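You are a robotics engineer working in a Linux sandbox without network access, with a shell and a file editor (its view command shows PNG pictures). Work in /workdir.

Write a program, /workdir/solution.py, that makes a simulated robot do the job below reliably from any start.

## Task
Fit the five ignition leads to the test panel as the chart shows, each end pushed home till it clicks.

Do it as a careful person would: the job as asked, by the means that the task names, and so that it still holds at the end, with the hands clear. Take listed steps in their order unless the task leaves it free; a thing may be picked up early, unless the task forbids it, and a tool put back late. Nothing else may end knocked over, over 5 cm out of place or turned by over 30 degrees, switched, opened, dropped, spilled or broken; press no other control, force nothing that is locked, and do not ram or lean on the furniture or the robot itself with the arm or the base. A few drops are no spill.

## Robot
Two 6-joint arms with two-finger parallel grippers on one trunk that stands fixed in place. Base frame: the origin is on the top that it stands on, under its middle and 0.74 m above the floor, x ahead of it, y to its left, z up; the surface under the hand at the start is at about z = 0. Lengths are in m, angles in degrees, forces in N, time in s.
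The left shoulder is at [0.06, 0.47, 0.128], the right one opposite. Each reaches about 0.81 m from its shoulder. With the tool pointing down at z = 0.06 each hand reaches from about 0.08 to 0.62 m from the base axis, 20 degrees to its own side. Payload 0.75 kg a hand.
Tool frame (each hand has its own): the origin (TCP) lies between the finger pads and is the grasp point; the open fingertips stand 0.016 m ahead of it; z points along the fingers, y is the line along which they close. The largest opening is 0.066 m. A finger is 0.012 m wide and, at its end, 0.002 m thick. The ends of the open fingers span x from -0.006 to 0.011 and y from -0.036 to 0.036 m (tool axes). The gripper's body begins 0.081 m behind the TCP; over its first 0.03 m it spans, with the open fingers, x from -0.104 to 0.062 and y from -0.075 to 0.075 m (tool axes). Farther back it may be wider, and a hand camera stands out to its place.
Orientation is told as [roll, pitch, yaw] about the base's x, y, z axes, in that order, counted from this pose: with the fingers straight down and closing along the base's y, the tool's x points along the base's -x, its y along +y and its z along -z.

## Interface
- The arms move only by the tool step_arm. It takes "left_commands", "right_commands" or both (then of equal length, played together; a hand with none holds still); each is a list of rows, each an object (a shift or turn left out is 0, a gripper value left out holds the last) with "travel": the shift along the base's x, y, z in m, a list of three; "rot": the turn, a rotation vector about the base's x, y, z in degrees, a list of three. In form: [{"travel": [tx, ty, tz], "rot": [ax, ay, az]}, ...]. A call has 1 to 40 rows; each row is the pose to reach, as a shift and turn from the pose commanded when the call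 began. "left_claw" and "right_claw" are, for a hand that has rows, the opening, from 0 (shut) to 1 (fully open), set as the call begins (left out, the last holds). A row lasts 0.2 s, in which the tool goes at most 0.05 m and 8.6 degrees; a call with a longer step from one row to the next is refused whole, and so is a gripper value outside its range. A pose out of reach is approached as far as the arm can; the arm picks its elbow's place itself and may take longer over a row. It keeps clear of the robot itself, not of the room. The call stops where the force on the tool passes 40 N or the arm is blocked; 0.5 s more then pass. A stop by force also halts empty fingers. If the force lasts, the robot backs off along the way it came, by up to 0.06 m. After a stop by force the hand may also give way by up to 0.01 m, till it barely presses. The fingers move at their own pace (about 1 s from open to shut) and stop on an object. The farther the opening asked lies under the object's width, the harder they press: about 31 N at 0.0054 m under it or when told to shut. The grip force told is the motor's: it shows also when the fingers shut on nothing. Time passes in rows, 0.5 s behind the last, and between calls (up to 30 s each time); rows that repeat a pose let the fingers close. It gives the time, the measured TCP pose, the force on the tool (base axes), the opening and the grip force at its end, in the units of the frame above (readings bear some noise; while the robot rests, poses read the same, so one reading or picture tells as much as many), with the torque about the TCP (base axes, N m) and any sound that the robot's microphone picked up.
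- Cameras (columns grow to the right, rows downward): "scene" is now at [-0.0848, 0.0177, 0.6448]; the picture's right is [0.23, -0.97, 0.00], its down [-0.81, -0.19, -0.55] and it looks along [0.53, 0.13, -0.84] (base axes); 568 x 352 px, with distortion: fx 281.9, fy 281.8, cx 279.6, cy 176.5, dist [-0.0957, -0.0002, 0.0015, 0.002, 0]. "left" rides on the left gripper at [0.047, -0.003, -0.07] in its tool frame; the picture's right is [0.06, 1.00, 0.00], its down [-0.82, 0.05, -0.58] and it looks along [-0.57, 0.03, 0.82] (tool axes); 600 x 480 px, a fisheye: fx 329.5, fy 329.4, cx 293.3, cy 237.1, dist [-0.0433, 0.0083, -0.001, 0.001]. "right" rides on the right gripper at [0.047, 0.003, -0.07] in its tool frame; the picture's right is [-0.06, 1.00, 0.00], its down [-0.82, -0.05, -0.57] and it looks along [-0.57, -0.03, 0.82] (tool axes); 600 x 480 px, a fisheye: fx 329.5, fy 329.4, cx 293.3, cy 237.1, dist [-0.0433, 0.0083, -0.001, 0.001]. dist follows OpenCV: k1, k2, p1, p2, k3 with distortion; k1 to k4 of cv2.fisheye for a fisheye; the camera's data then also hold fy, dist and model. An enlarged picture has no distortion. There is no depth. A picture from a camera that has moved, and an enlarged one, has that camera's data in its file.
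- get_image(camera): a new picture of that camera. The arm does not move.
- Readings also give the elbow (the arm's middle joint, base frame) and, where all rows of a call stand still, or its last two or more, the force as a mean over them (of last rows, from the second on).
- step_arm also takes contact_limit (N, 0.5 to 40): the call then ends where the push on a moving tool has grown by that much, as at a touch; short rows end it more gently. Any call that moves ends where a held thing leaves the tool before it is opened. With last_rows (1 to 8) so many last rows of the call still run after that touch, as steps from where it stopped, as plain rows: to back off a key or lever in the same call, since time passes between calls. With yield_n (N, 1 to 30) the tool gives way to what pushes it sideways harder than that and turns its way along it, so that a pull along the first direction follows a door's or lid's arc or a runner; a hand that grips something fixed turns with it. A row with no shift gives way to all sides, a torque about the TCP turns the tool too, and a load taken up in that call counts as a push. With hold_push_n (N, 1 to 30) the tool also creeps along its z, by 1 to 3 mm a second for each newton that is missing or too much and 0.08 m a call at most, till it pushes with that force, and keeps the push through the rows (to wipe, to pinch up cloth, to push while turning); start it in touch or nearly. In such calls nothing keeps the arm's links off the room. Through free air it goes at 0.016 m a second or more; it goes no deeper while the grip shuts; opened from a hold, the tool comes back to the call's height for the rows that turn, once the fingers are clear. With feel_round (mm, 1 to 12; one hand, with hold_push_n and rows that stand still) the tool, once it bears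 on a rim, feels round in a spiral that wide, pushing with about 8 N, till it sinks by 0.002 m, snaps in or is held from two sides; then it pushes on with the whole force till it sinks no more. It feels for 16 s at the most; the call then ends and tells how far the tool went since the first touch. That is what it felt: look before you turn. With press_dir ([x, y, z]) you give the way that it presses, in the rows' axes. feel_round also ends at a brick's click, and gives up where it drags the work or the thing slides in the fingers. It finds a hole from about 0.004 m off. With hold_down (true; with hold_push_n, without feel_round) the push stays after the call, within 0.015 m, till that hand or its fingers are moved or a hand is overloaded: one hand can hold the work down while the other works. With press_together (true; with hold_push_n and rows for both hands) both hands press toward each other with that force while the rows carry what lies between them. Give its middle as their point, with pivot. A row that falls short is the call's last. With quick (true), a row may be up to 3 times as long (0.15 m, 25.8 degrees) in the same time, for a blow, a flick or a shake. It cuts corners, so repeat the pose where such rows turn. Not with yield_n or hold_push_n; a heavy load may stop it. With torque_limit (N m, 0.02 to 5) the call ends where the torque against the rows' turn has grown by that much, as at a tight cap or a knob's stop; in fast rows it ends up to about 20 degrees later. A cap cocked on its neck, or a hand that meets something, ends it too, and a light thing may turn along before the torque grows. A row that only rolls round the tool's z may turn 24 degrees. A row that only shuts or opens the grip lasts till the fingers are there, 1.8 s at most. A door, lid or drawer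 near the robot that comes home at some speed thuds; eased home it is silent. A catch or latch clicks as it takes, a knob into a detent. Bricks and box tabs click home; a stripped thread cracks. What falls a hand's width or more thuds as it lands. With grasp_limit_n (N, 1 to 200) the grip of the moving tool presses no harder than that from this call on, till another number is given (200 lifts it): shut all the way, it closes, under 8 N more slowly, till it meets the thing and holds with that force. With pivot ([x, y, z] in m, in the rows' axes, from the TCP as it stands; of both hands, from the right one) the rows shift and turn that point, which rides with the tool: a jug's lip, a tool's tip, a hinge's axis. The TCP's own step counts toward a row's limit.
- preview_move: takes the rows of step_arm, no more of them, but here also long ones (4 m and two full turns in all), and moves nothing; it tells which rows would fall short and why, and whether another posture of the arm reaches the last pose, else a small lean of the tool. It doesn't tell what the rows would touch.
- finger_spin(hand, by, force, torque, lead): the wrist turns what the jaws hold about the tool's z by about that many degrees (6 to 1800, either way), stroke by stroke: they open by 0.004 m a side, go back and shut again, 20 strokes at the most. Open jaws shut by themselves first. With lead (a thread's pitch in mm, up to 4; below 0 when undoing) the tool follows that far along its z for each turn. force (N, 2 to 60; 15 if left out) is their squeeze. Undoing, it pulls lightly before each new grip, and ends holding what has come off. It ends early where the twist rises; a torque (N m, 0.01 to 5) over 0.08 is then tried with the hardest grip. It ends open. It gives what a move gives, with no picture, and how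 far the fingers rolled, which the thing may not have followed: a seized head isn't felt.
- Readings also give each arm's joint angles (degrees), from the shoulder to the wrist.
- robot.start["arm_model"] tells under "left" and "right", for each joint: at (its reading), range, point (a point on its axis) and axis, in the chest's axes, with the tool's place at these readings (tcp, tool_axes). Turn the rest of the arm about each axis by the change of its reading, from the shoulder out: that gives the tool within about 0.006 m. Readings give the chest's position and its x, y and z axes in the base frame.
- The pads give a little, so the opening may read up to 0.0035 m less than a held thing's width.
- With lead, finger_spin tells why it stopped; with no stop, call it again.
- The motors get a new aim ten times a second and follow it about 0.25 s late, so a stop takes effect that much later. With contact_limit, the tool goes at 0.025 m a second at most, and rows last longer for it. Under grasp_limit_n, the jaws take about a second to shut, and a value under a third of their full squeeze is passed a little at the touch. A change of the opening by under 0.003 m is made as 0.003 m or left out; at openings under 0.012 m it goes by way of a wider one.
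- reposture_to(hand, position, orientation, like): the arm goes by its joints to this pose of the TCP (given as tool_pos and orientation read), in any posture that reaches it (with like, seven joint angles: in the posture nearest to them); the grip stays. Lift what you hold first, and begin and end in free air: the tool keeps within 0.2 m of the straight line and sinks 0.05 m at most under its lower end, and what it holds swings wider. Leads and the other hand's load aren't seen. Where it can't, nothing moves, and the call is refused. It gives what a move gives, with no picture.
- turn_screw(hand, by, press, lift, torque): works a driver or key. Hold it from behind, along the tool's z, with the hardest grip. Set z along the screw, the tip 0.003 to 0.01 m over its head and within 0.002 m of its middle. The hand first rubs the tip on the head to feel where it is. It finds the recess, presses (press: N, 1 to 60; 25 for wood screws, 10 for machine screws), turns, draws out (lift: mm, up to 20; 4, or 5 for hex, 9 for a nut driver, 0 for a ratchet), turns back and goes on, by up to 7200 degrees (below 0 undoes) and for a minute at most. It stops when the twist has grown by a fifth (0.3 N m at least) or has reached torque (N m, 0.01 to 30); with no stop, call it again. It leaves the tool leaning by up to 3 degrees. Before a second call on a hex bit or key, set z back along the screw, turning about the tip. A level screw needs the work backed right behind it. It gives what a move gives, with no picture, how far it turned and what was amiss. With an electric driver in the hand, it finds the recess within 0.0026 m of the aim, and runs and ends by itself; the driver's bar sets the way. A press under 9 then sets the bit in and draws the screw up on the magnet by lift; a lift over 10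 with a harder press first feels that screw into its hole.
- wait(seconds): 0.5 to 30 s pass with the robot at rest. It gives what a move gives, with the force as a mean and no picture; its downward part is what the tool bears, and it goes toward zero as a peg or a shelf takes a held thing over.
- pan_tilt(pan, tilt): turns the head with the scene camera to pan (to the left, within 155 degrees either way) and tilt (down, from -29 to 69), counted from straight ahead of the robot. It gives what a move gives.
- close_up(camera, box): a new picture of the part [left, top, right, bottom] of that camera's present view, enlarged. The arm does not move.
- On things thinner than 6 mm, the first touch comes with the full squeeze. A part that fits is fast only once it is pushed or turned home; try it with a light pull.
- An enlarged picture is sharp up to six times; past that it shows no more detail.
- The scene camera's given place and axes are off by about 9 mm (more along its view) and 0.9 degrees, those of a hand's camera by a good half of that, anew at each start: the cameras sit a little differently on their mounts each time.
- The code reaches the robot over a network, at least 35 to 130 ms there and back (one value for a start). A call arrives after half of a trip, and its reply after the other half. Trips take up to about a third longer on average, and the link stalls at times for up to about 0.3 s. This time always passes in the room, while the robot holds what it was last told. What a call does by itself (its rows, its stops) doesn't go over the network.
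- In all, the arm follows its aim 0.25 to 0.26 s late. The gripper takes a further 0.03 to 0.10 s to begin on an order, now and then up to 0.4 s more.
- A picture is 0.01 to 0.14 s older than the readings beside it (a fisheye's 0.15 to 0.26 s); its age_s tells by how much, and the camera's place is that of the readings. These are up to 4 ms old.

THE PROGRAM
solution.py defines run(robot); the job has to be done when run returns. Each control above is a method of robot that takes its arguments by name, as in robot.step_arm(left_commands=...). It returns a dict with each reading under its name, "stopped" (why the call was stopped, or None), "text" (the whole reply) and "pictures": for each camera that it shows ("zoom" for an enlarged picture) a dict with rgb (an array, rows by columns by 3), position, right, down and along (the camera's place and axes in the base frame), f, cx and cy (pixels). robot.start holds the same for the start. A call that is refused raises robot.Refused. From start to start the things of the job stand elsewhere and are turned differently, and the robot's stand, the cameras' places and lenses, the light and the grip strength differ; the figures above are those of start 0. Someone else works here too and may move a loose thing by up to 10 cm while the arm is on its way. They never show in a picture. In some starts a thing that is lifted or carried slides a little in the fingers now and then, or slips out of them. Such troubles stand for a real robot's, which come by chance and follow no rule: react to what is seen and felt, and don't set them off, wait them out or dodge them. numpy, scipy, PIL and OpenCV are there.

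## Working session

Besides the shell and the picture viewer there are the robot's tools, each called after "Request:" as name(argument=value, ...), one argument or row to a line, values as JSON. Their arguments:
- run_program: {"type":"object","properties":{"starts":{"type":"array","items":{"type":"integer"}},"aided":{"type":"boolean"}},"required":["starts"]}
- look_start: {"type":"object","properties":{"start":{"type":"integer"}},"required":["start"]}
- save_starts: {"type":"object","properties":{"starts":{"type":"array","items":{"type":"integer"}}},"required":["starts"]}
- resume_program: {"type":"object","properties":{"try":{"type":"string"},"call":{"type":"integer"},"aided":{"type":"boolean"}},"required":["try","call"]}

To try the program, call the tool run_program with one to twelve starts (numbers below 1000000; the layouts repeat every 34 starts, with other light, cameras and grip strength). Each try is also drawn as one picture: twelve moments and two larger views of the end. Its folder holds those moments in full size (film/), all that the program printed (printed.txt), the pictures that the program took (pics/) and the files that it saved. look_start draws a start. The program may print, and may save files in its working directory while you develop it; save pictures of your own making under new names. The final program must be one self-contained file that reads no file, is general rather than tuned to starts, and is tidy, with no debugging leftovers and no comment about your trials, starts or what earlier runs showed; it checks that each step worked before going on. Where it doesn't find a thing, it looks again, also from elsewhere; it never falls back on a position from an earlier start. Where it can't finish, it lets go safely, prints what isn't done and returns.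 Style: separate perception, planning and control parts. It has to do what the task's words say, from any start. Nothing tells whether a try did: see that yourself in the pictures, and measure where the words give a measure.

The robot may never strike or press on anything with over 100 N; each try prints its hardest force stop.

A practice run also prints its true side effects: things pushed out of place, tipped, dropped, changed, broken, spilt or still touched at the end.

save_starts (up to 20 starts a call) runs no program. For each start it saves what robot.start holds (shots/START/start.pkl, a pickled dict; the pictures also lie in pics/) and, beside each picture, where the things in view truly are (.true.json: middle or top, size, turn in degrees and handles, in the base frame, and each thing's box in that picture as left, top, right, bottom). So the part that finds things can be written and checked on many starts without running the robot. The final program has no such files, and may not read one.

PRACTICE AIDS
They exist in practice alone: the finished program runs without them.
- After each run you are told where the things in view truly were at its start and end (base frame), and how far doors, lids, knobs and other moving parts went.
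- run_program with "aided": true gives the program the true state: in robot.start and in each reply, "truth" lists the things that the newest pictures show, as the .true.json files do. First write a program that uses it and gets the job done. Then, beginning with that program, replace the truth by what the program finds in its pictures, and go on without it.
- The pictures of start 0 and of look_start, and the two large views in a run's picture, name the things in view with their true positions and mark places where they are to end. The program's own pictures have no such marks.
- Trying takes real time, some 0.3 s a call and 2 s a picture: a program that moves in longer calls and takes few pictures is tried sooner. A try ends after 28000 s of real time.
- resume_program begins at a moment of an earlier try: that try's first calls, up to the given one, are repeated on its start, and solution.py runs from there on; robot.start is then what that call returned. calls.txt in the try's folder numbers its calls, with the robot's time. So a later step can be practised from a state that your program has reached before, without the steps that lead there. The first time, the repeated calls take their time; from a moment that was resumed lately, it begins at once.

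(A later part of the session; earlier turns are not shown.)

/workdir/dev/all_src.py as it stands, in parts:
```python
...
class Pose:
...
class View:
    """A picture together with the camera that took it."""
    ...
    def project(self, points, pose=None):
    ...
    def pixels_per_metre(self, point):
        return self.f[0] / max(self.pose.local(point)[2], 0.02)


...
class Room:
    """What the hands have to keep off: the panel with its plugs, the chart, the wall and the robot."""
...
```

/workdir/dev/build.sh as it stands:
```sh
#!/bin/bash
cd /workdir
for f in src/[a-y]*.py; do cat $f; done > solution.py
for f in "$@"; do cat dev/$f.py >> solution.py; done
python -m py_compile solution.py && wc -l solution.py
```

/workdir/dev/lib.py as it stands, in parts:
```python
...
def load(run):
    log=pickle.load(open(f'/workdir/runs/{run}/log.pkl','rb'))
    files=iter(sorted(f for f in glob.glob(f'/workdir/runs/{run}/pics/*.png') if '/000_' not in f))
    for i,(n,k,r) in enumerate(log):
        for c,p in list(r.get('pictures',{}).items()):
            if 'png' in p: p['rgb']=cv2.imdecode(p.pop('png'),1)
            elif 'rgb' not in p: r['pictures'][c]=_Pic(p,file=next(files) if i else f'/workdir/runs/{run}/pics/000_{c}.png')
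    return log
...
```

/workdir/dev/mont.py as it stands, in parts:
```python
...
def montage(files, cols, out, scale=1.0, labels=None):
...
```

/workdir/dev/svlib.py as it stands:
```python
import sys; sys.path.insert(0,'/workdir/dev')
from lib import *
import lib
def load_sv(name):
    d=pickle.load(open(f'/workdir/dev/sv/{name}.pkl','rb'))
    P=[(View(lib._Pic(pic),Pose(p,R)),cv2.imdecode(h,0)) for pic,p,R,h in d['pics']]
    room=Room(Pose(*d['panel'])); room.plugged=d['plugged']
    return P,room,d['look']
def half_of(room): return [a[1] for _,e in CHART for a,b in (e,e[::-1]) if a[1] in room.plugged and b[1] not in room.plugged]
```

View /workdir/view/m1.png

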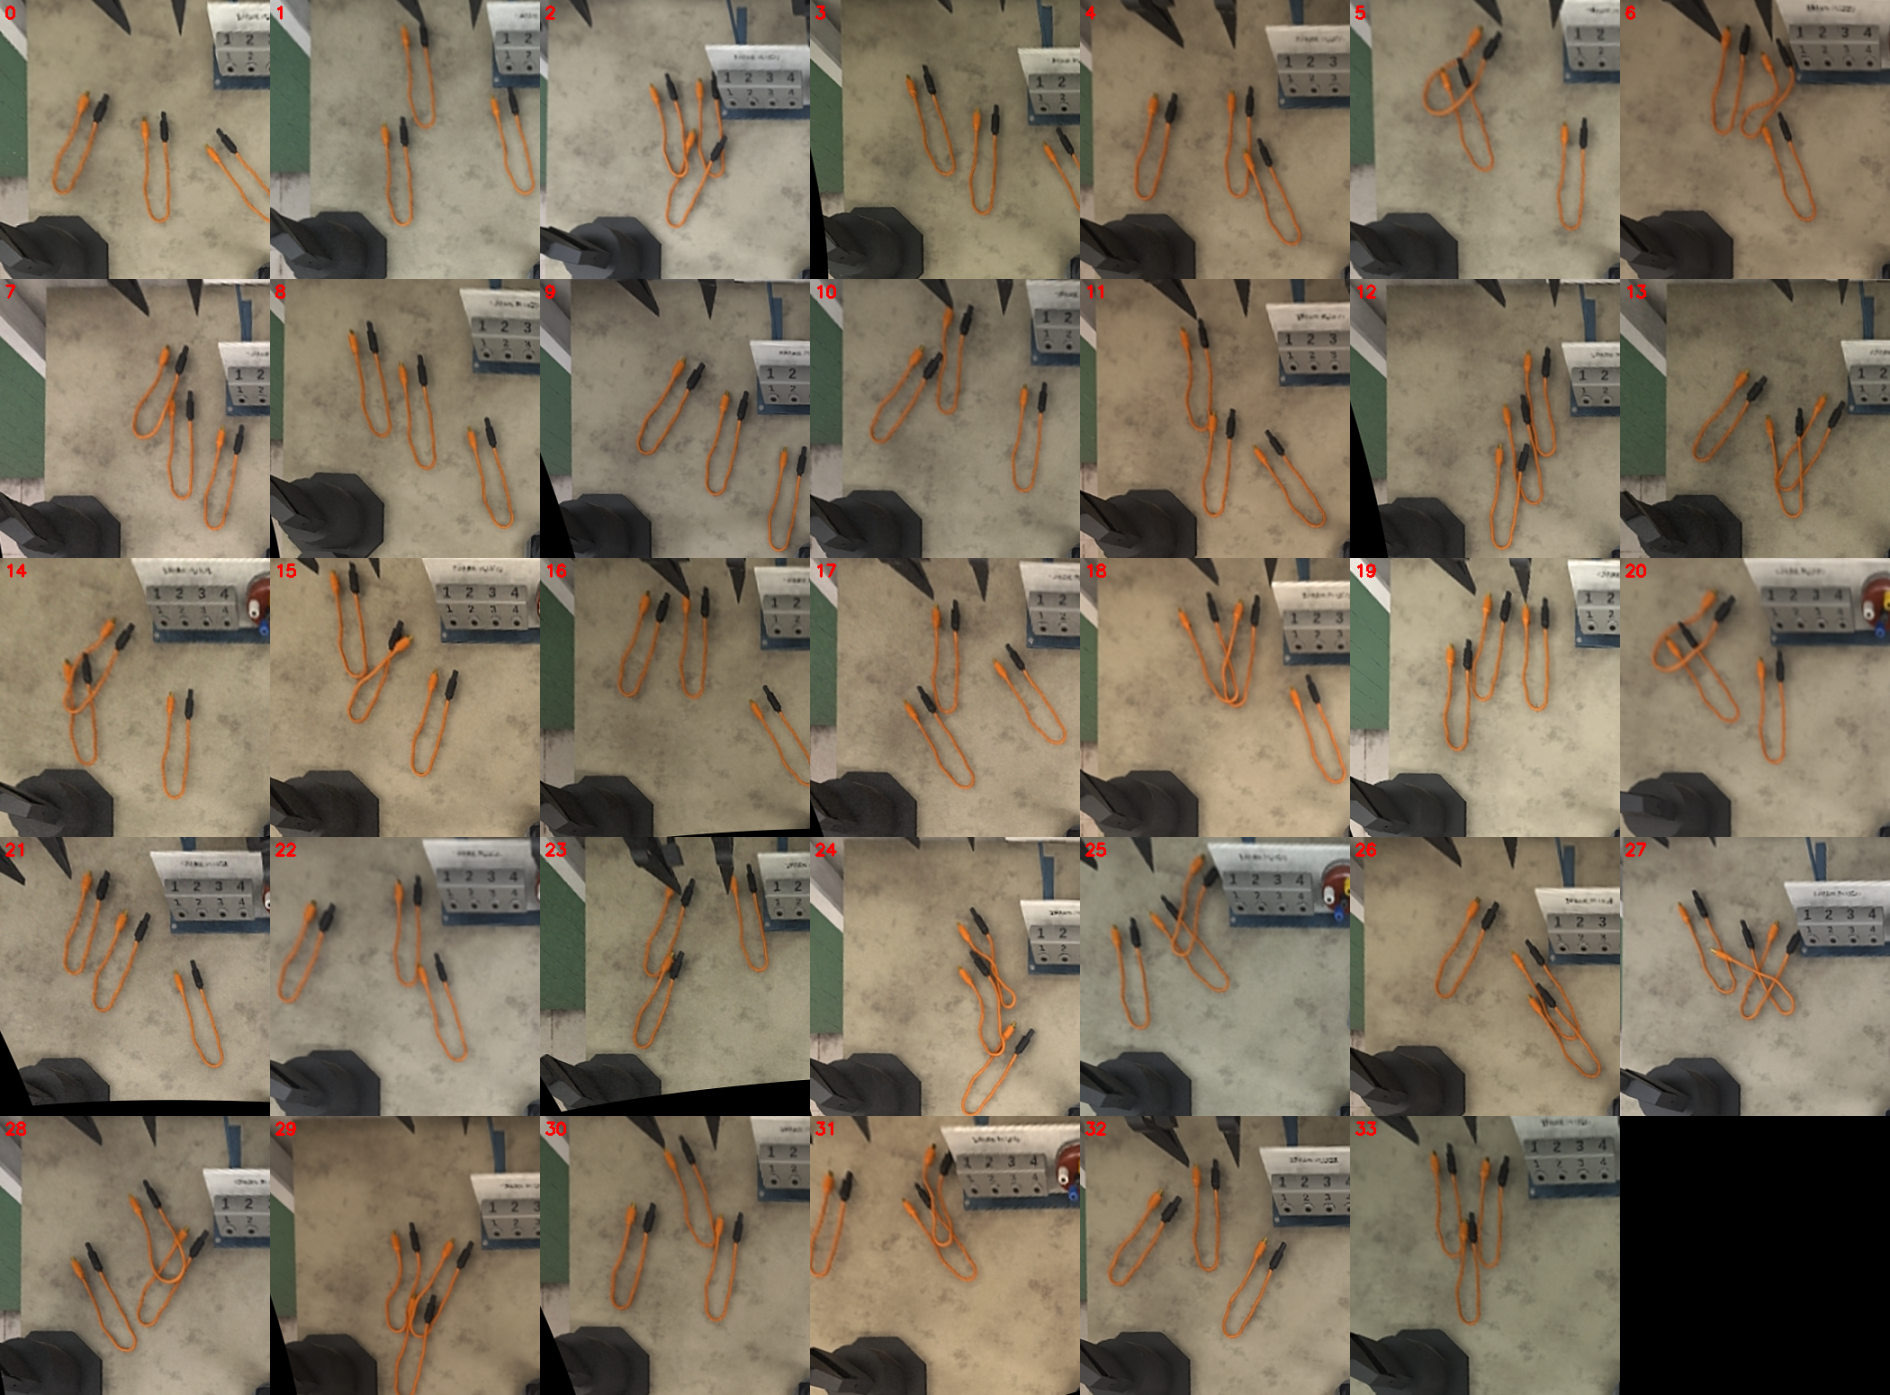

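Request:
run_program(
  starts=[2,5,12,13,18,20,24,26,27,28,29,31],
)

```text
start 2: the program ran to its end; ended at 12 s after 9 calls; force stops 0; side effects: none; picture: runs/030_start2/film.png
truly, at the start (base frame, m): orange plug lead middle [0.225, 0.312, 0.005]; orange tower plug middle [0.349, 0.297, 0.008], turned -108.0 degrees; spark plug boot middle [0.321, 0.23, 0.014], turned -120.0 degrees; orange plug lead middle [0.347, 0.253, 0.003]; orange tower plug middle [0.464, 0.28, 0.008], turned -90.0 degrees; spark plug boot middle [0.47, 0.244, 0.009], turned -84.0 degrees; orange plug lead middle [0.341, 0.338, 0.006]; orange tower plug middle [0.452, 0.386, 0.008], turned -72.0 degrees; spark plug boot middle [0.465, 0.347, 0.009], turned -72.0 degrees; orange plug lead middle [0.398, -0.182, 0.014]; orange tower plug middle [0.514, -0.214, 0.008], turned -114.0 degrees; spark plug boot middle [0.497, -0.252, 0.009], turned -113.0 degrees; grey coil lead middle [0.263, -0.267, 0.003]; grey tower plug middle [0.367, -0.205, 0.008], turned -69.0 degrees; grey tower plug middle [0.382, -0.244, 0.008], turned -69.0 degrees
truly, at the end (base frame, m): orange plug lead middle [0.225, 0.312, 0.005]; orange tower plug middle [0.349, 0.297, 0.008], turned -108.0 degrees; spark plug boot middle [0.321, 0.23, 0.014], turned -120.0 degrees; orange plug lead middle [0.347, 0.253, 0.003]; orange tower plug middle [0.464, 0.28, 0.008], turned -90.0 degrees; spark plug boot middle [0.47, 0.244, 0.009], turned -84.0 degrees; orange plug lead middle [0.341, 0.338, 0.006]; orange tower plug middle [0.452, 0.386, 0.008], turned -72.0 degrees; spark plug boot middle [0.465, 0.347, 0.009], turned -72.0 degrees; orange plug lead middle [0.398, -0.182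, 0.014]; orange tower plug middle [0.514, -0.214, 0.008], turned -114.0 degrees; spark plug boot middle [0.497, -0.252, 0.009], turned -113.0 degrees; grey coil lead middle [0.263, -0.267, 0.003]; grey tower plug middle [0.367, -0.205, 0.008], turned -69.0 degrees; grey tower plug middle [0.382, -0.244, 0.008], turned -69.0 degrees; short shaft middle [0.32, -0.667, 0.046], turned -90.0 degrees
panel [381.69681741 -27.21739155   0.        ] -0.5961694032815504 10
8 [6, 3, 2] 2

start 5: the program ran to its end; ended at 13 s after 10 calls; force stops 0; side effects: none; picture: runs/030_start5/film.png
truly, at the start (base frame, m): orange plug lead middle [0.215, 0.117, 0.003]; orange tower plug middle [0.337, 0.129, 0.008], turned -94.0 degrees; spark plug boot middle [0.335, 0.087, 0.009], turned -94.0 degrees; orange plug lead middle [0.438, 0.369, 0.007]; orange tower plug middle [0.541, 0.314, 0.008], turned -123.0 degrees; spark plug boot middle [0.519, 0.28, 0.009], turned -123.0 degrees; orange plug lead middle [0.339, 0.329, 0.003]; orange tower plug middle [0.449, 0.384, 0.008], turned -73.0 degrees; spark plug boot middle [0.461, 0.344, 0.009], turned -73.0 degrees; orange plug lead middle [0.281, -0.415, 0.003]; orange tower plug middle [0.403, -0.407, 0.008], turned -96.0 degrees; spark plug boot middle [0.399, -0.449, 0.009], turned -96.0 degrees; grey coil lead middle [0.266, -0.159, 0.003]; grey tower plug middle [0.375, -0.212, 0.008], turned -126.0 degrees; grey tower plug middle [0.35, -0.246, 0.008], turned -126.0 degrees
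truly, at the end (base frame, m): orange plug lead middle [0.215, 0.117, 0.003]; orange tower plug middle [0.337, 0.129, 0.008], turned -94.0 degrees; spark plug boot middle [0.335, 0.087, 0.009], turned -94.0 degrees; orange plug lead middle [0.438, 0.369, 0.007]; orange tower plug middle [0.541, 0.314, 0.008], turned -123.0 degrees; spark plug boot middle [0.519, 0.28, 0.009], turned -123.0 degrees; orange plug lead middle [0.339, 0.329, 0.003]; orange tower plug middle [0.449, 0.384, 0.008], turned -73.0 degrees; spark plug boot middle [0.461, 0.344, 0.009], turned -73.0 degrees; orange plug lead middle [0.281, -0.415, 0.003]; orange tower plug middle [0.403, -0.407, 0.008], turned -96.0 degrees; spark plug boot middle [0.399, -0.449, 0.009], turned -96.0 degrees; grey coil lead middle [0.266, -0.159, 0.003]; grey tower plug middle [0.375, -0.212, 0.008], turned -126.0 degrees; grey tower plug middle [0.35, -0.246, 0.008], turned -126.0 degrees; ball bearing middle [0.245, -0.735, 0.007], turned -90.0 degrees
panel [ 432.65182959 -114.89016632    0.        ] 0.3139344658009253 10
10 [3, 2, 2, 4, 5] 3

start 12: the program ran to its end; ended at 14 s after 9 calls; force stops 0; side effects: none; picture: runs/030_start12/film.png
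truly, at the start (base frame, m): orange plug lead middle [0.344, 0.196, 0.003]; orange tower plug middle [0.467, 0.223, 0.008], turned -96.0 degrees; spark plug boot middle [0.462, 0.181, 0.009], turned -96.0 degrees; orange plug lead middle [0.136, 0.277, 0.005]; orange tower plug middle [0.26, 0.287, 0.008], turned -95.0 degrees; spark plug boot middle [0.252, 0.232, 0.009], turned -101.0 degrees; orange plug lead middle [0.235, 0.229, 0.003]; orange tower plug middle [0.35, 0.271, 0.008], turned -81.0 degrees; spark plug boot middle [0.358, 0.229, 0.009], turned -80.0 degrees; orange plug lead middle [0.281, -0.4, 0.009]; orange tower plug middle [0.38, -0.474, 0.008], turned 61.0 degrees; spark plug boot middle [0.392, -0.447, 0.008], turned 56.0 degrees; grey coil lead middle [0.294, -0.338, 0.003]; grey tower plug middle [0.407, -0.299, 0.008], turned -80.0 degrees; grey tower plug middle [0.412, -0.321, 0.008], turned -73.0 degrees
truly, at the end (base frame, m): orange plug lead middle [0.344, 0.196, 0.003]; orange tower plug middle [0.467, 0.223, 0.008], turned -96.0 degrees; spark plug boot middle [0.462, 0.181, 0.009], turned -96.0 degrees; orange plug lead middle [0.136, 0.277, 0.005]; orange tower plug middle [0.26, 0.287, 0.008], turned -95.0 degrees; spark plug boot middle [0.252, 0.232, 0.009], turned -101.0 degrees; orange plug lead middle [0.235, 0.229, 0.003]; orange tower plug middle [0.35, 0.271, 0.008], turned -81.0 degrees; spark plug boot middle [0.358, 0.229, 0.009], turned -80.0 degrees; orange plug lead middle [0.281, -0.4, 0.009]; orange tower plug middle [0.38, -0.474, 0.008], turned 61.0 degrees; spark plug boot middle [0.392, -0.447, 0.008], turned 56.0 degrees; grey coil lead middle [0.294, -0.338, 0.003]; grey tower plug middle [0.407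, -0.299, 0.008], turned -80.0 degrees; grey tower plug middle [0.412, -0.321, 0.008], turned -73.0 degrees; short shaft middle [0.27, -0.767, 0.046], turned -90.0 degrees
panel [ 325.12561378 -124.58147944    0.        ] 0.2569430510450779 10
10 [2, 3, 2, 3, 19] 2

start 13: the program ran to its end; ended at 14 s after 10 calls; force stops 0; side effects: none; picture: runs/030_start13/film.png
truly, at the start (base frame, m): orange plug lead middle [0.253, 0.232, 0.003]; orange tower plug middle [0.37, 0.187, 0.008], turned -120.0 degrees; spark plug boot middle [0.342, 0.153, 0.009], turned -118.0 degrees; orange plug lead middle [0.202, 0.26, 0.007]; orange tower plug middle [0.32, 0.304, 0.008], turned -80.0 degrees; spark plug boot middle [0.325, 0.236, 0.009], turned -89.0 degrees; orange plug lead middle [0.316, 0.42, 0.003]; orange tower plug middle [0.425, 0.364, 0.008], turned -127.0 degrees; spark plug boot middle [0.4, 0.33, 0.009], turned -127.0 degrees; orange plug lead middle [0.36, -0.443, 0.003]; orange tower plug middle [0.467, -0.382, 0.008], turned -70.0 degrees; spark plug boot middle [0.481, -0.421, 0.009], turned -70.0 degrees; grey coil lead middle [0.121, -0.133, 0.003]; grey tower plug middle [0.23, -0.184, 0.008], turned -125.0 degrees; grey tower plug middle [0.206, -0.219, 0.008], turned -125.0 degrees
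truly, at the end (base frame, m): orange plug lead middle [0.253, 0.232, 0.003]; orange tower plug middle [0.37, 0.187, 0.008], turned -120.0 degrees; spark plug boot middle [0.342, 0.153, 0.009], turned -118.0 degrees; orange plug lead middle [0.202, 0.26, 0.007]; orange tower plug middle [0.32, 0.304, 0.008], turned -80.0 degrees; spark plug boot middle [0.325, 0.236, 0.009], turned -89.0 degrees; orange plug lead middle [0.316, 0.42, 0.003]; orange tower plug middle [0.425, 0.364, 0.008], turned -127.0 degrees; spark plug boot middle [0.4, 0.33, 0.009], turned -127.0 degrees; orange plug lead middle [0.36, -0.443, 0.003]; orange tower plug middle [0.467, -0.382, 0.008], turned -70.0 degrees; spark plug boot middle [0.481, -0.421, 0.009], turned -70.0 degrees; grey coil lead middle [0.121, -0.133, 0.003]; grey tower plug middle [0.23, -0.184, 0.008], turned -125.0 degrees; grey tower plug middle [0.206, -0.219, 0.008], turned -125.0 degrees; short shaft middle [0.27, -0.767, 0.046], turned -90.0 degrees
panel [ 326.06092114 -139.30648215    0.        ] -0.4060591326360821 10
10 [2, 2, 2, 2, 3] 3

start 18: the program ran to its end; ended at 14 s after 9 calls; force stops 0; side effects: none; picture: runs/030_start18/film.png
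truly, at the start (base frame, m): orange plug lead middle [0.219, 0.092, 0.003]; orange tower plug middle [0.324, 0.155, 0.008], turned -69.0 degrees; spark plug boot middle [0.34, 0.116, 0.009], turned -69.0 degrees; orange plug lead middle [0.392, 0.326, 0.005]; orange tower plug middle [0.494, 0.398, 0.008], turned -66.0 degrees; spark plug boot middle [0.517, 0.334, 0.009], turned -75.0 degrees; orange plug lead middle [0.392, 0.278, 0.005]; orange tower plug middle [0.512, 0.276, 0.008], turned -104.0 degrees; spark plug boot middle [0.509, 0.239, 0.009], turned -97.0 degrees; orange plug lead middle [0.214, -0.316, 0.003]; orange tower plug middle [0.336, -0.329, 0.008], turned -106.0 degrees; spark plug boot middle [0.325, -0.369, 0.009], turned -106.0 degrees; grey coil lead middle [0.338, -0.255, 0.003]; grey tower plug middle [0.454, -0.221, 0.008], turned -84.0 degrees; grey tower plug middle [0.459, -0.263, 0.008], turned -84.0 degrees
truly, at the end (base frame, m): orange plug lead middle [0.219, 0.092, 0.003]; orange tower plug middle [0.324, 0.155, 0.008], turned -69.0 degrees; spark plug boot middle [0.34, 0.116, 0.009], turned -69.0 degrees; orange plug lead middle [0.392, 0.326, 0.005]; orange tower plug middle [0.494, 0.398, 0.008], turned -66.0 degrees; spark plug boot middle [0.517, 0.334, 0.009], turned -75.0 degrees; orange plug lead middle [0.392, 0.278, 0.005]; orange tower plug middle [0.512, 0.276, 0.008], turned -104.0 degrees; spark plug boot middle [0.509, 0.239, 0.009], turned -97.0 degrees; orange plug lead middle [0.214, -0.316, 0.003]; orange tower plug middle [0.336, -0.329, 0.008], turned -106.0 degrees; spark plug boot middle [0.325, -0.369, 0.009], turned -106.0 degrees; grey coil lead middle [0.338, -0.255, 0.003]; grey tower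 plug middle [0.454, -0.221, 0.008], turned -84.0 degrees; grey tower plug middle [0.459, -0.263, 0.008], turned -84.0 degrees; short shaft middle [0.32, -0.717, 0.046], turned -90.0 degrees
panel [378.63183241 -88.2488109    0.        ] -0.11468646058689766 10
10 [8, 4, 3, 3, 17] 2

start 20: the program ran to its end; ended at 8 s after 9 calls; force stops 0; side effects: none; picture: runs/030_start20/film.png
truly, at the start (base frame, m): orange plug lead middle [0.273, 0.276, 0.003]; orange tower plug middle [0.394, 0.299, 0.008], turned -89.0 degrees; spark plug boot middle [0.395, 0.257, 0.009], turned -89.0 degrees; orange plug lead middle [0.447, 0.472, 0.007]; orange tower plug middle [0.546, 0.41, 0.008], turned -127.0 degrees; spark plug boot middle [0.522, 0.376, 0.009], turned -126.0 degrees; orange plug lead middle [0.351, 0.41, 0.003]; orange tower plug middle [0.44, 0.495, 0.008], turned -56.0 degrees; spark plug boot middle [0.463, 0.46, 0.009], turned -56.0 degrees; orange plug lead middle [0.325, -0.257, 0.003]; orange tower plug middle [0.445, -0.231, 0.008], turned -87.0 degrees; spark plug boot middle [0.447, -0.273, 0.009], turned -87.0 degrees; grey coil lead middle [0.34, -0.104, 0.003]; grey tower plug middle [0.456, -0.136, 0.008], turned -115.0 degrees; grey tower plug middle [0.438, -0.174, 0.008], turned -115.0 degrees; short shaft middle [0.37, -0.617, 0.046], turned -90.0 degrees
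truly, at the end (base frame, m): orange plug lead middle [0.273, 0.276, 0.003]; orange tower plug middle [0.394, 0.299, 0.008], turned -89.0 degrees; spark plug boot middle [0.395, 0.257, 0.009], turned -89.0 degrees; orange plug lead middle [0.447, 0.472, 0.007]; orange tower plug middle [0.546, 0.41, 0.008], turned -127.0 degrees; spark plug boot middle [0.522, 0.376, 0.009], turned -126.0 degrees; orange plug lead middle [0.351, 0.41, 0.003]; orange tower plug middle [0.44, 0.495, 0.008], turned -56.0 degrees; spark plug boot middle [0.463, 0.46, 0.009], turned -56.0 degrees; orange plug lead middle [0.325, -0.257, 0.003]; orange tower plug middle [0.445, -0.231, 0.008], turned -87.0 degrees; spark plug boot middle [0.447, -0.273, 0.009], turned -87.0 degrees; grey coil lead middle [0.34, -0.104, 0.003]; grey tower plug middle [0.456, -0.136, 0.008], turned -115.0 degrees; grey tower plug middle [0.438, -0.174, 0.008], turned -115.0 degrees; ball bearing middle [0.245, -0.585, 0.007], turned -90.0 degrees
panel [426.77344876  27.51645152   0.        ] -0.16929488392366904 10
10 [3, 3, 3, 3, 3] 2

start 24: the program ran to its end; ended at 13 s after 10 calls; force stops 0; side effects: none; picture: runs/030_start24/film.png
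truly, at the start (base frame, m): orange plug lead middle [0.105, 0.22, 0.003]; orange tower plug middle [0.217, 0.169, 0.008], turned -124.0 degrees; spark plug boot middle [0.193, 0.134, 0.009], turned -124.0 degrees; orange plug lead middle [0.242, 0.212, 0.007]; orange tower plug middle [0.339, 0.271, 0.008], turned -53.0 degrees; spark plug boot middle [0.364, 0.237, 0.009], turned -53.0 degrees; orange plug lead middle [0.344, 0.201, 0.008]; orange tower plug middle [0.435, 0.274, 0.008], turned -57.0 degrees; spark plug boot middle [0.458, 0.238, 0.009], turned -58.0 degrees; orange plug lead middle [0.309, -0.364, 0.003]; orange tower plug middle [0.417, -0.422, 0.008], turned -128.0 degrees; spark plug boot middle [0.391, -0.455, 0.009], turned -128.0 degrees; grey coil lead middle [0.106, -0.25, 0.003]; grey tower plug middle [0.224, -0.275, 0.008], turned -112.0 degrees; grey tower plug middle [0.208, -0.314, 0.008], turned -112.0 degrees
truly, at the end (base frame, m): orange plug lead middle [0.105, 0.22, 0.003]; orange tower plug middle [0.217, 0.169, 0.008], turned -124.0 degrees; spark plug boot middle [0.193, 0.134, 0.009], turned -124.0 degrees; orange plug lead middle [0.242, 0.212, 0.007]; orange tower plug middle [0.339, 0.271, 0.008], turned -53.0 degrees; spark plug boot middle [0.364, 0.237, 0.009], turned -53.0 degrees; orange plug lead middle [0.344, 0.201, 0.008]; orange tower plug middle [0.435, 0.274, 0.008], turned -57.0 degrees; spark plug boot middle [0.458, 0.238, 0.009], turned -58.0 degrees; orange plug lead middle [0.309, -0.364, 0.003]; orange tower plug middle [0.417, -0.422, 0.008], turned -128.0 degrees; spark plug boot middle [0.391, -0.455, 0.009], turned -128.0 degrees; grey coil lead middle [0.106, -0.25, 0.003]; grey tower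 plug middle [0.224, -0.275, 0.008], turned -112.0 degrees; grey tower plug middle [0.208, -0.314, 0.008], turned -112.0 degrees; short shaft middle [0.27, -0.767, 0.046], turned -90.0 degrees
panel [ 323.56838945 -119.08665507    0.        ] -0.19641135498350215 10
10 [3, 3, 3, 3, 10] 3

start 26: the program ran to its end; ended at 13 s after 8 calls; force stops 0; side effects: none; picture: runs/030_start26/film.png
truly, at the start (base frame, m): orange plug lead middle [0.168, 0.128, 0.006]; orange tower plug middle [0.257, 0.213, 0.007], turned -55.0 degrees; spark plug boot middle [0.274, 0.186, 0.009], turned -52.0 degrees; orange plug lead middle [0.257, 0.167, 0.003]; orange tower plug middle [0.353, 0.25, 0.008], turned -58.0 degrees; spark plug boot middle [0.368, 0.21, 0.009], turned -55.0 degrees; orange plug lead middle [0.353, 0.382, 0.003]; orange tower plug middle [0.469, 0.343, 0.008], turned -118.0 degrees; spark plug boot middle [0.449, 0.306, 0.009], turned -118.0 degrees; orange plug lead middle [0.297, -0.314, 0.003]; orange tower plug middle [0.42, -0.321, 0.008], turned -103.0 degrees; spark plug boot middle [0.411, -0.362, 0.009], turned -103.0 degrees; grey coil lead middle [0.232, -0.228, 0.003]; grey tower plug middle [0.353, -0.232, 0.008], turned -101.0 degrees; grey tower plug middle [0.345, -0.273, 0.008], turned -101.0 degrees
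truly, at the end (base frame, m): orange plug lead middle [0.168, 0.128, 0.006]; orange tower plug middle [0.257, 0.213, 0.007], turned -55.0 degrees; spark plug boot middle [0.274, 0.186, 0.009], turned -52.0 degrees; orange plug lead middle [0.257, 0.167, 0.003]; orange tower plug middle [0.353, 0.25, 0.008], turned -58.0 degrees; spark plug boot middle [0.368, 0.21, 0.009], turned -55.0 degrees; orange plug lead middle [0.353, 0.382, 0.003]; orange tower plug middle [0.469, 0.343, 0.008], turned -118.0 degrees; spark plug boot middle [0.449, 0.306, 0.009], turned -118.0 degrees; orange plug lead middle [0.297, -0.314, 0.003]; orange tower plug middle [0.42, -0.321, 0.008], turned -103.0 degrees; spark plug boot middle [0.411, -0.362, 0.009], turned -103.0 degrees; grey coil lead middle [0.232, -0.228, 0.003]; grey tower plug middle [0.353, -0.232, 0.008], turned -101.0 degrees; grey tower plug middle [0.345, -0.273, 0.008], turned -101.0 degrees; short shaft middle [0.27, -0.717, 0.046], turned -90.0 degrees
panel [342.17281956 -76.50517129   0.        ] 0.020106464126505765 10
10 [2, 7, 3, 3, 5] 1

start 27: the program ran to its end; ended at 9 s after 10 calls; force stops 0; side effects: none; picture: runs/030_start27/film.png
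truly, at the start (base frame, m): orange plug lead middle [0.332, 0.318, 0.006]; orange tower plug middle [0.453, 0.289, 0.007], turned -113.0 degrees; spark plug boot middle [0.427, 0.239, 0.011], turned -120.0 degrees; orange plug lead middle [0.333, 0.305, 0.01]; orange tower plug middle [0.394, 0.407, 0.014], turned 154.0 degrees; spark plug boot middle [0.442, 0.35, 0.009], turned 108.0 degrees; orange plug lead middle [0.393, 0.429, 0.003]; orange tower plug middle [0.495, 0.497, 0.008], turned -66.0 degrees; spark plug boot middle [0.512, 0.459, 0.009], turned -66.0 degrees; orange plug lead middle [0.18, -0.245, 0.003]; orange tower plug middle [0.294, -0.291, 0.008], turned -122.0 degrees; spark plug boot middle [0.271, -0.327, 0.009], turned -122.0 degrees; grey coil lead middle [0.389, -0.253, 0.003]; grey tower plug middle [0.496, -0.197, 0.008], turned -73.0 degrees; grey tower plug middle [0.509, -0.237, 0.008], turned -73.0 degrees; short shaft middle [0.32, -0.667, 0.046], turned -90.0 degrees
truly, at the end (base frame, m): orange plug lead middle [0.332, 0.318, 0.006]; orange tower plug middle [0.453, 0.289, 0.007], turned -113.0 degrees; spark plug boot middle [0.427, 0.239, 0.011], turned -120.0 degrees; orange plug lead middle [0.333, 0.305, 0.01]; orange tower plug middle [0.394, 0.407, 0.014], turned 154.0 degrees; spark plug boot middle [0.442, 0.35, 0.009], turned 108.0 degrees; orange plug lead middle [0.393, 0.429, 0.003]; orange tower plug middle [0.495, 0.497, 0.008], turned -66.0 degrees; spark plug boot middle [0.512, 0.459, 0.009], turned -66.0 degrees; orange plug lead middle [0.18, -0.245, 0.003]; orange tower plug middle [0.294, -0.291, 0.008], turned -122.0 degrees; spark plug boot middle [0.271, -0.327, 0.009], turned -122.0 degrees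; grey coil lead middle [0.389, -0.253, 0.003]; grey tower plug middle [0.496, -0.197, 0.008], turned -73.0 degrees; grey tower plug middle [0.509, -0.237, 0.008], turned -73.0 degrees; short shaft middle [0.32, -0.667, 0.046], turned -90.0 degrees
panel [370.55003367 -28.93906607   0.        ] 0.0300359333162773 10
10 [2, 3, 3, 3, 4] 3

start 28: the program ran to its end; ended at 13 s after 12 calls; force stops 0; side effects: none; picture: runs/030_start28/film.png
truly, at the start (base frame, m): orange plug lead middle [0.256, 0.241, 0.003]; orange tower plug middle [0.367, 0.196, 0.008], turned -124.0 degrees; spark plug boot middle [0.35, 0.159, 0.009], turned -122.0 degrees; orange plug lead middle [0.335, 0.232, 0.013]; orange tower plug middle [0.434, 0.298, 0.008], turned -63.0 degrees; spark plug boot middle [0.453, 0.261, 0.009], turned -61.0 degrees; orange plug lead middle [0.201, 0.349, 0.003]; orange tower plug middle [0.299, 0.419, 0.008], turned -64.0 degrees; spark plug boot middle [0.32, 0.384, 0.009], turned -66.0 degrees; orange plug lead middle [0.233, -0.312, 0.006]; orange tower plug middle [0.343, -0.362, 0.01], turned -125.0 degrees; spark plug boot middle [0.322, -0.401, 0.008], turned -127.0 degrees; grey coil lead middle [0.326, -0.319, 0.003]; grey tower plug middle [0.447, -0.302, 0.008], turned -94.0 degrees; grey tower plug middle [0.443, -0.354, 0.008], turned -94.0 degrees
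truly, at the end (base frame, m): orange plug lead middle [0.256, 0.241, 0.003]; orange tower plug middle [0.367, 0.196, 0.008], turned -124.0 degrees; spark plug boot middle [0.35, 0.159, 0.009], turned -122.0 degrees; orange plug lead middle [0.335, 0.232, 0.013]; orange tower plug middle [0.434, 0.298, 0.008], turned -63.0 degrees; spark plug boot middle [0.453, 0.261, 0.009], turned -61.0 degrees; orange plug lead middle [0.201, 0.349, 0.003]; orange tower plug middle [0.299, 0.419, 0.008], turned -64.0 degrees; spark plug boot middle [0.32, 0.384, 0.009], turned -66.0 degrees; orange plug lead middle [0.233, -0.312, 0.006]; orange tower plug middle [0.343, -0.362, 0.01], turned -125.0 degrees; spark plug boot middle [0.322, -0.401, 0.008], turned -127.0 degrees; grey coil lead middle [0.326, -0.319, 0.003]; grey tower plug middle [0.447, -0.302, 0.008], turned -94.0 degrees; grey tower plug middle [0.443, -0.354, 0.008], turned -94.0 degrees; short shaft middle [0.27, -0.767, 0.046], turned -90.0 degrees
panel [ 318.75552523 -118.64566958    0.        ] -0.05849332793764261 10
10 [2, 3, 3, 2, 12] 5

start 29: the program ran to its end; ended at 13 s after 10 calls; force stops 0; side effects: none; picture: runs/030_start29/film.png
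truly, at the start (base frame, m): orange plug lead middle [0.234, 0.24, 0.007]; orange tower plug middle [0.349, 0.201, 0.007], turned -118.0 degrees; spark plug boot middle [0.332, 0.164, 0.008], turned -118.0 degrees; orange plug lead middle [0.104, 0.292, 0.005]; orange tower plug middle [0.227, 0.282, 0.008], turned -104.0 degrees; spark plug boot middle [0.215, 0.243, 0.009], turned -103.0 degrees; orange plug lead middle [0.251, 0.306, 0.004]; orange tower plug middle [0.365, 0.317, 0.008], turned -80.0 degrees; spark plug boot middle [0.372, 0.276, 0.009], turned -80.0 degrees; orange plug lead middle [0.274, -0.446, 0.003]; orange tower plug middle [0.383, -0.389, 0.008], turned -72.0 degrees; spark plug boot middle [0.396, -0.429, 0.009], turned -72.0 degrees; grey coil lead middle [0.238, -0.227, 0.003]; grey tower plug middle [0.351, -0.272, 0.008], turned -121.0 degrees; grey tower plug middle [0.329, -0.307, 0.008], turned -121.0 degrees
truly, at the end (base frame, m): orange plug lead middle [0.234, 0.24, 0.007]; orange tower plug middle [0.349, 0.201, 0.007], turned -118.0 degrees; spark plug boot middle [0.332, 0.164, 0.008], turned -118.0 degrees; orange plug lead middle [0.104, 0.292, 0.005]; orange tower plug middle [0.227, 0.282, 0.008], turned -104.0 degrees; spark plug boot middle [0.215, 0.243, 0.009], turned -103.0 degrees; orange plug lead middle [0.251, 0.306, 0.004]; orange tower plug middle [0.365, 0.317, 0.008], turned -80.0 degrees; spark plug boot middle [0.372, 0.276, 0.009], turned -80.0 degrees; orange plug lead middle [0.274, -0.446, 0.003]; orange tower plug middle [0.383, -0.389, 0.008], turned -72.0 degrees; spark plug boot middle [0.396, -0.429, 0.009], turned -72.0 degrees; grey coil lead middle [0.238, -0.227, 0.003]; grey tower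 plug middle [0.351, -0.272, 0.008], turned -121.0 degrees; grey tower plug middle [0.329, -0.307, 0.008], turned -121.0 degrees; short shaft middle [0.27, -0.767, 0.046], turned -90.0 degrees
panel [ 332.66503816 -106.16214217    0.        ] 1.3104771189118734 10
10 [2, 2, 2, 4, 5] 3

start 31: the program ran to its end; ended at 6 s after 7 calls; force stops 0; side effects: none; picture: runs/030_start31/film.png
truly, at the start (base frame, m): orange plug lead middle [0.444, 0.334, 0.01]; orange tower plug middle [0.567, 0.35, 0.008], turned -113.0 degrees; spark plug boot middle [0.55, 0.311, 0.009], turned -114.0 degrees; orange plug lead middle [0.361, 0.315, 0.003]; orange tower plug middle [0.449, 0.401, 0.008], turned -55.0 degrees; spark plug boot middle [0.473, 0.366, 0.009], turned -55.0 degrees; orange plug lead middle [0.387, 0.589, 0.003]; orange tower plug middle [0.509, 0.576, 0.008], turned -106.0 degrees; spark plug boot middle [0.498, 0.536, 0.009], turned -106.0 degrees; orange plug lead middle [0.436, -0.218, 0.003]; orange tower plug middle [0.54, -0.152, 0.008], turned -67.0 degrees; spark plug boot middle [0.556, -0.191, 0.009], turned -67.0 degrees; grey coil lead middle [0.278, -0.103, 0.003]; grey tower plug middle [0.395, -0.137, 0.008], turned -116.0 degrees; grey tower plug middle [0.376, -0.175, 0.008], turned -116.0 degrees; short shaft middle [0.37, -0.617, 0.046], turned -90.0 degrees
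truly, at the end (base frame, m): orange plug lead middle [0.444, 0.334, 0.01]; orange tower plug middle [0.567, 0.35, 0.008], turned -113.0 degrees; spark plug boot middle [0.55, 0.311, 0.009], turned -114.0 degrees; orange plug lead middle [0.361, 0.315, 0.003]; orange tower plug middle [0.449, 0.401, 0.008], turned -55.0 degrees; spark plug boot middle [0.473, 0.366, 0.009], turned -55.0 degrees; orange plug lead middle [0.387, 0.589, 0.003]; orange tower plug middle [0.509, 0.576, 0.008], turned -106.0 degrees; spark plug boot middle [0.498, 0.536, 0.009], turned -106.0 degrees; orange plug lead middle [0.436, -0.218, 0.003]; orange tower plug middle [0.54, -0.152, 0.008], turned -67.0 degrees; spark plug boot middle [0.556, -0.191, 0.009], turned -67.0 degrees; grey coil lead middle [0.278, -0.103, 0.003]; grey tower plug middle [0.395, -0.137, 0.008], turned -116.0 degrees; grey tower plug middle [0.376, -0.175, 0.008], turned -116.0 degrees; ball bearing middle [0.245, -0.585, 0.007], turned -90.0 degrees
panel [420.43943176  28.07069636   0.        ] 0.6734902573930979 9
10 [2, 3, 2, 28, 5] 0
```

```bash
cd /workdir && dev/build.sh logproxy; cd dev && cat > tl.py <<'E'
from svlib import *
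def load_tiles(s):
    d=pickle.load(open(f'/workdir/runs/030_start{s}/tiles.pkl','rb'))
    P=[(View(pic,Pose(p,R)),cv2.imdecode(h,0)) for pic,p,R,h in d['pics']]
    Z=[(spot,View(pic,Pose(p,R))) for spot,pic,p,R in d['zooms']]
    return P,Room(Pose(*d['panel'])),Z
STARTS=[2,5,12,13,18,20,24,26,27,28,29,31]
if __name__=='__main__':
    ims=[];lab=[]
    for s in STARTS:
        P,room,Z=load_tiles(s)
        for k,(spot,v) in enumerate(Z[:2]):
            c=v.project(np.r_[spot,0.007]).astype(int); im=np.pad(v.rgb[:,:,::-1],((150,150),(150,150),(0,0)))
            ims.append(im[c[1]+20:c[1]+280,c[0]+20:c[0]+280].copy()); lab.append(f'{s}.{k}')
    print(v.rgb.shape,v.pixels_per_metre(np.r_[spot,0]))
    montage(ims,7,'/workdir/view/m1.png',1.0,lab)
E
python tl.py
```

```text
2223 solution.py
(351, 568, 3) 2559.3043994487975
```

View /workdir/view/m1.png

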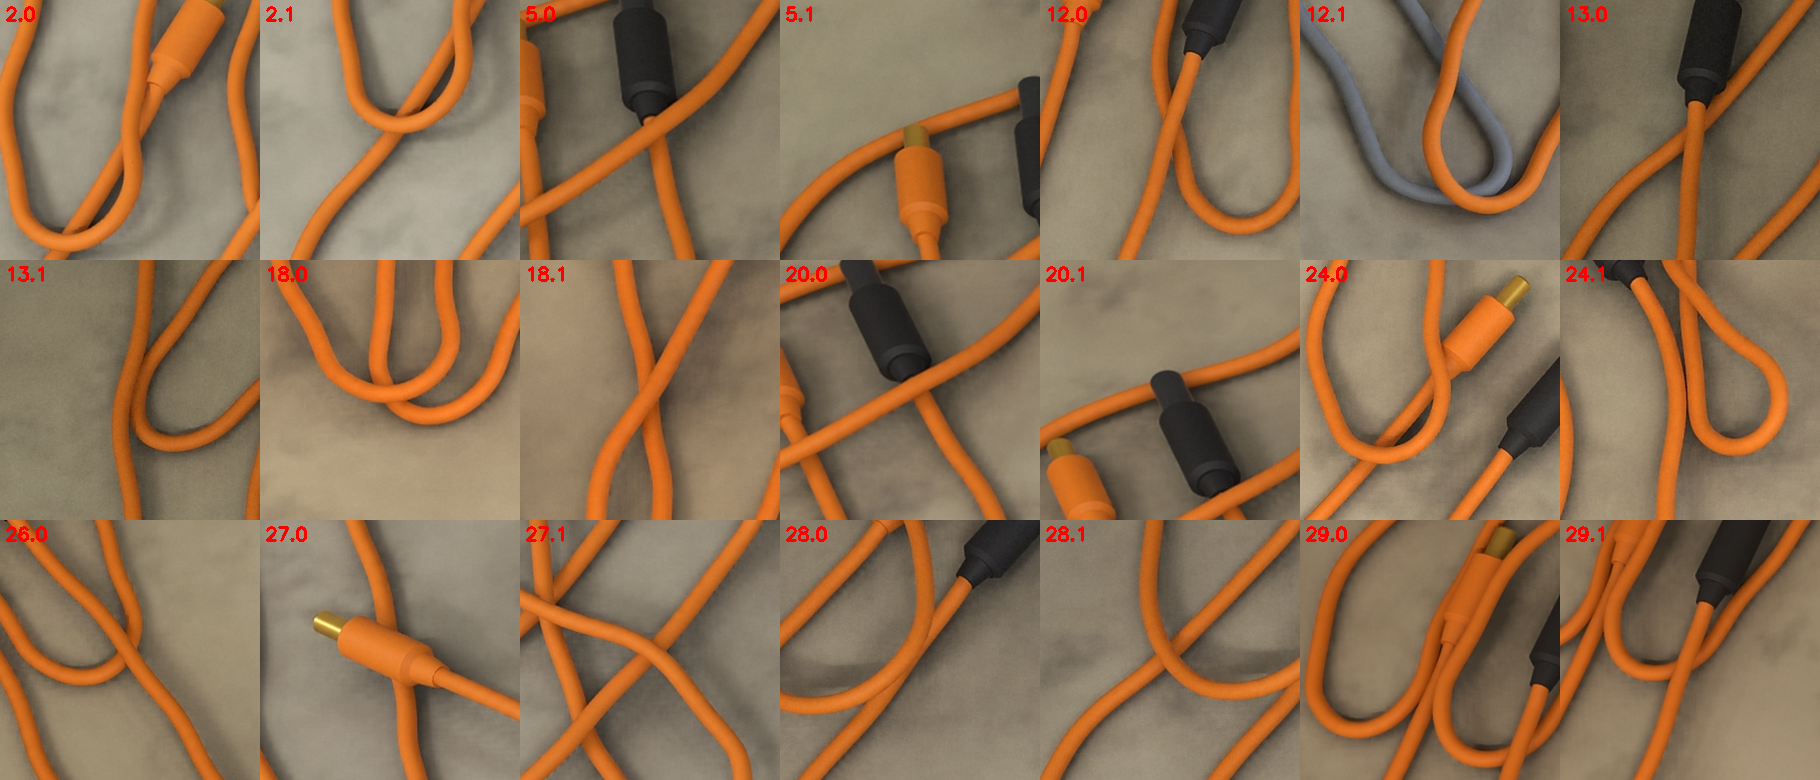

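```bash
cd /workdir && grep -E "^\[2(1[7-9]|2[0-9]|3[0-3])\]" runs/029_start80/notes.txt | cut -c1-130; grep -E "^\[(24[2-9]|25[0-9])\]" runs/029_start52/notes.txt | cut -c1-130; grep -E "^\[(159|16[0-9]|17[0-2])\]" runs/029_start78/notes.txt | cut -c1-130; cat dev/pics.py
```

```text
[217] survey 0 4 plugs [(3, -3), (2, -3)] []
[217] left boot 1 [ 62.2 362.3   8.5] 10  9.4
[219]     rating 0.74 0.92
[219]   lying [-5.3 -2.2  2.8] 0 [363.2 215.5  11.3]
[219]   grip 26 0 0.044 [7. 5.] [11.8  1.9  0. ] 0.1
[221]   down [0.  0.  0.6] [-1.7  1.3  8.3]
[225]     rating 0.7 0.92
[225]   held 0.0156 [-0.9  0.6 -0. ] [-0.2  0.5 -0.5]
[228]     rating 0.49 0.81
[228]   held 0.0156 [-0.   0.1 -0. ] [-0.  -0.  -0.1]
[228]   sighted ['1'] [ 0.4 -0.  -0.4]
[228]   fit 1 0 0.0 0 0
[230]    set [-5.4 -0.3 -1.2] [-0.   0.1] [-2.7  6.7 -0.3] 
[231]    wiggle 4 [ 8.2 -0.7  0. ] [0.2 0.6] [-2.8  0.5 -0.5] 
[232]    push 10 [15.5 -0.4  0.5] [-0.3 -0.6] [-10.6   2.8  -2.1] 
[233]    push 10 [16.4 -0.7  0.3] [-0.   0.1] [-16.4   8.8   1.1] 
[242] survey 0 3 plugs [(3, -3), (-1, 3)] [32.4]
[242] left orange white [ 44.7 346.5   7.5] 6  0.8
[244]     rating 0.7 0.9
[244]   lying [-2.6 -1.8  3.2] 2 [404.7 266.4  10.7]
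[244]   grip 26 0 0.034 [5. 7.] [11.8  1.6 -1. ] 0.65
[246]   down [ 0.9 -1.8  0.4] [-0.2 -0.1  5.6]
[250]     rating 0.58 0.6
[255] SETBACK the plug is not seen between the fingers
[257]     gap white 0.09 0 True
[259] survey 0 3 plugs [(3, -3), (-1, 3)] [32.5]
[259] left orange white [-41.8 302.9   7.5] 30  0.0
[159] survey 0 6 plugs [(2, -3), (3, -3), (17, -3)] []
[159] right grey coil [ -13.5 -123.5    7.5] -27  1.8
[161]     rating 0.74 0.87
[161]   lying [-3.8  2.2  2.2] -1 [ 391.3 -248.8    9.7]
[161]   grip 33 0 0.031 [5. 5.] [10.5 -5.7 -0.2] 0.17
[163]   down [-0.4  0.6  0.1] [-2.8  0.1  9.1]
[167]     rating 0.35 0.48
[172] SETBACK the plug is not seen between the fingers
import sys; sys.path.insert(0,'/workdir/dev')
from lib import *
# pics.py cols scale run:a-b run:a,b ...
ims=[];lab=[]
for spec in sys.argv[3:]:
    run,sel=spec.split(':'); log=load(run); idx=[]
    for part in sel.split(','):
        a,*b=part.split('-'); idx+=range(int(a),int(b[0] if b else a)+1)
    for i in idx:
        if i<len(log) and log[i][2].get('pictures'): ims.append(view_of(log[i][2]).rgb[:,:,::-1].copy()); lab.append(i)
montage(ims,int(sys.argv[1]),'view/m1.png',float(sys.argv[2]),lab)
```

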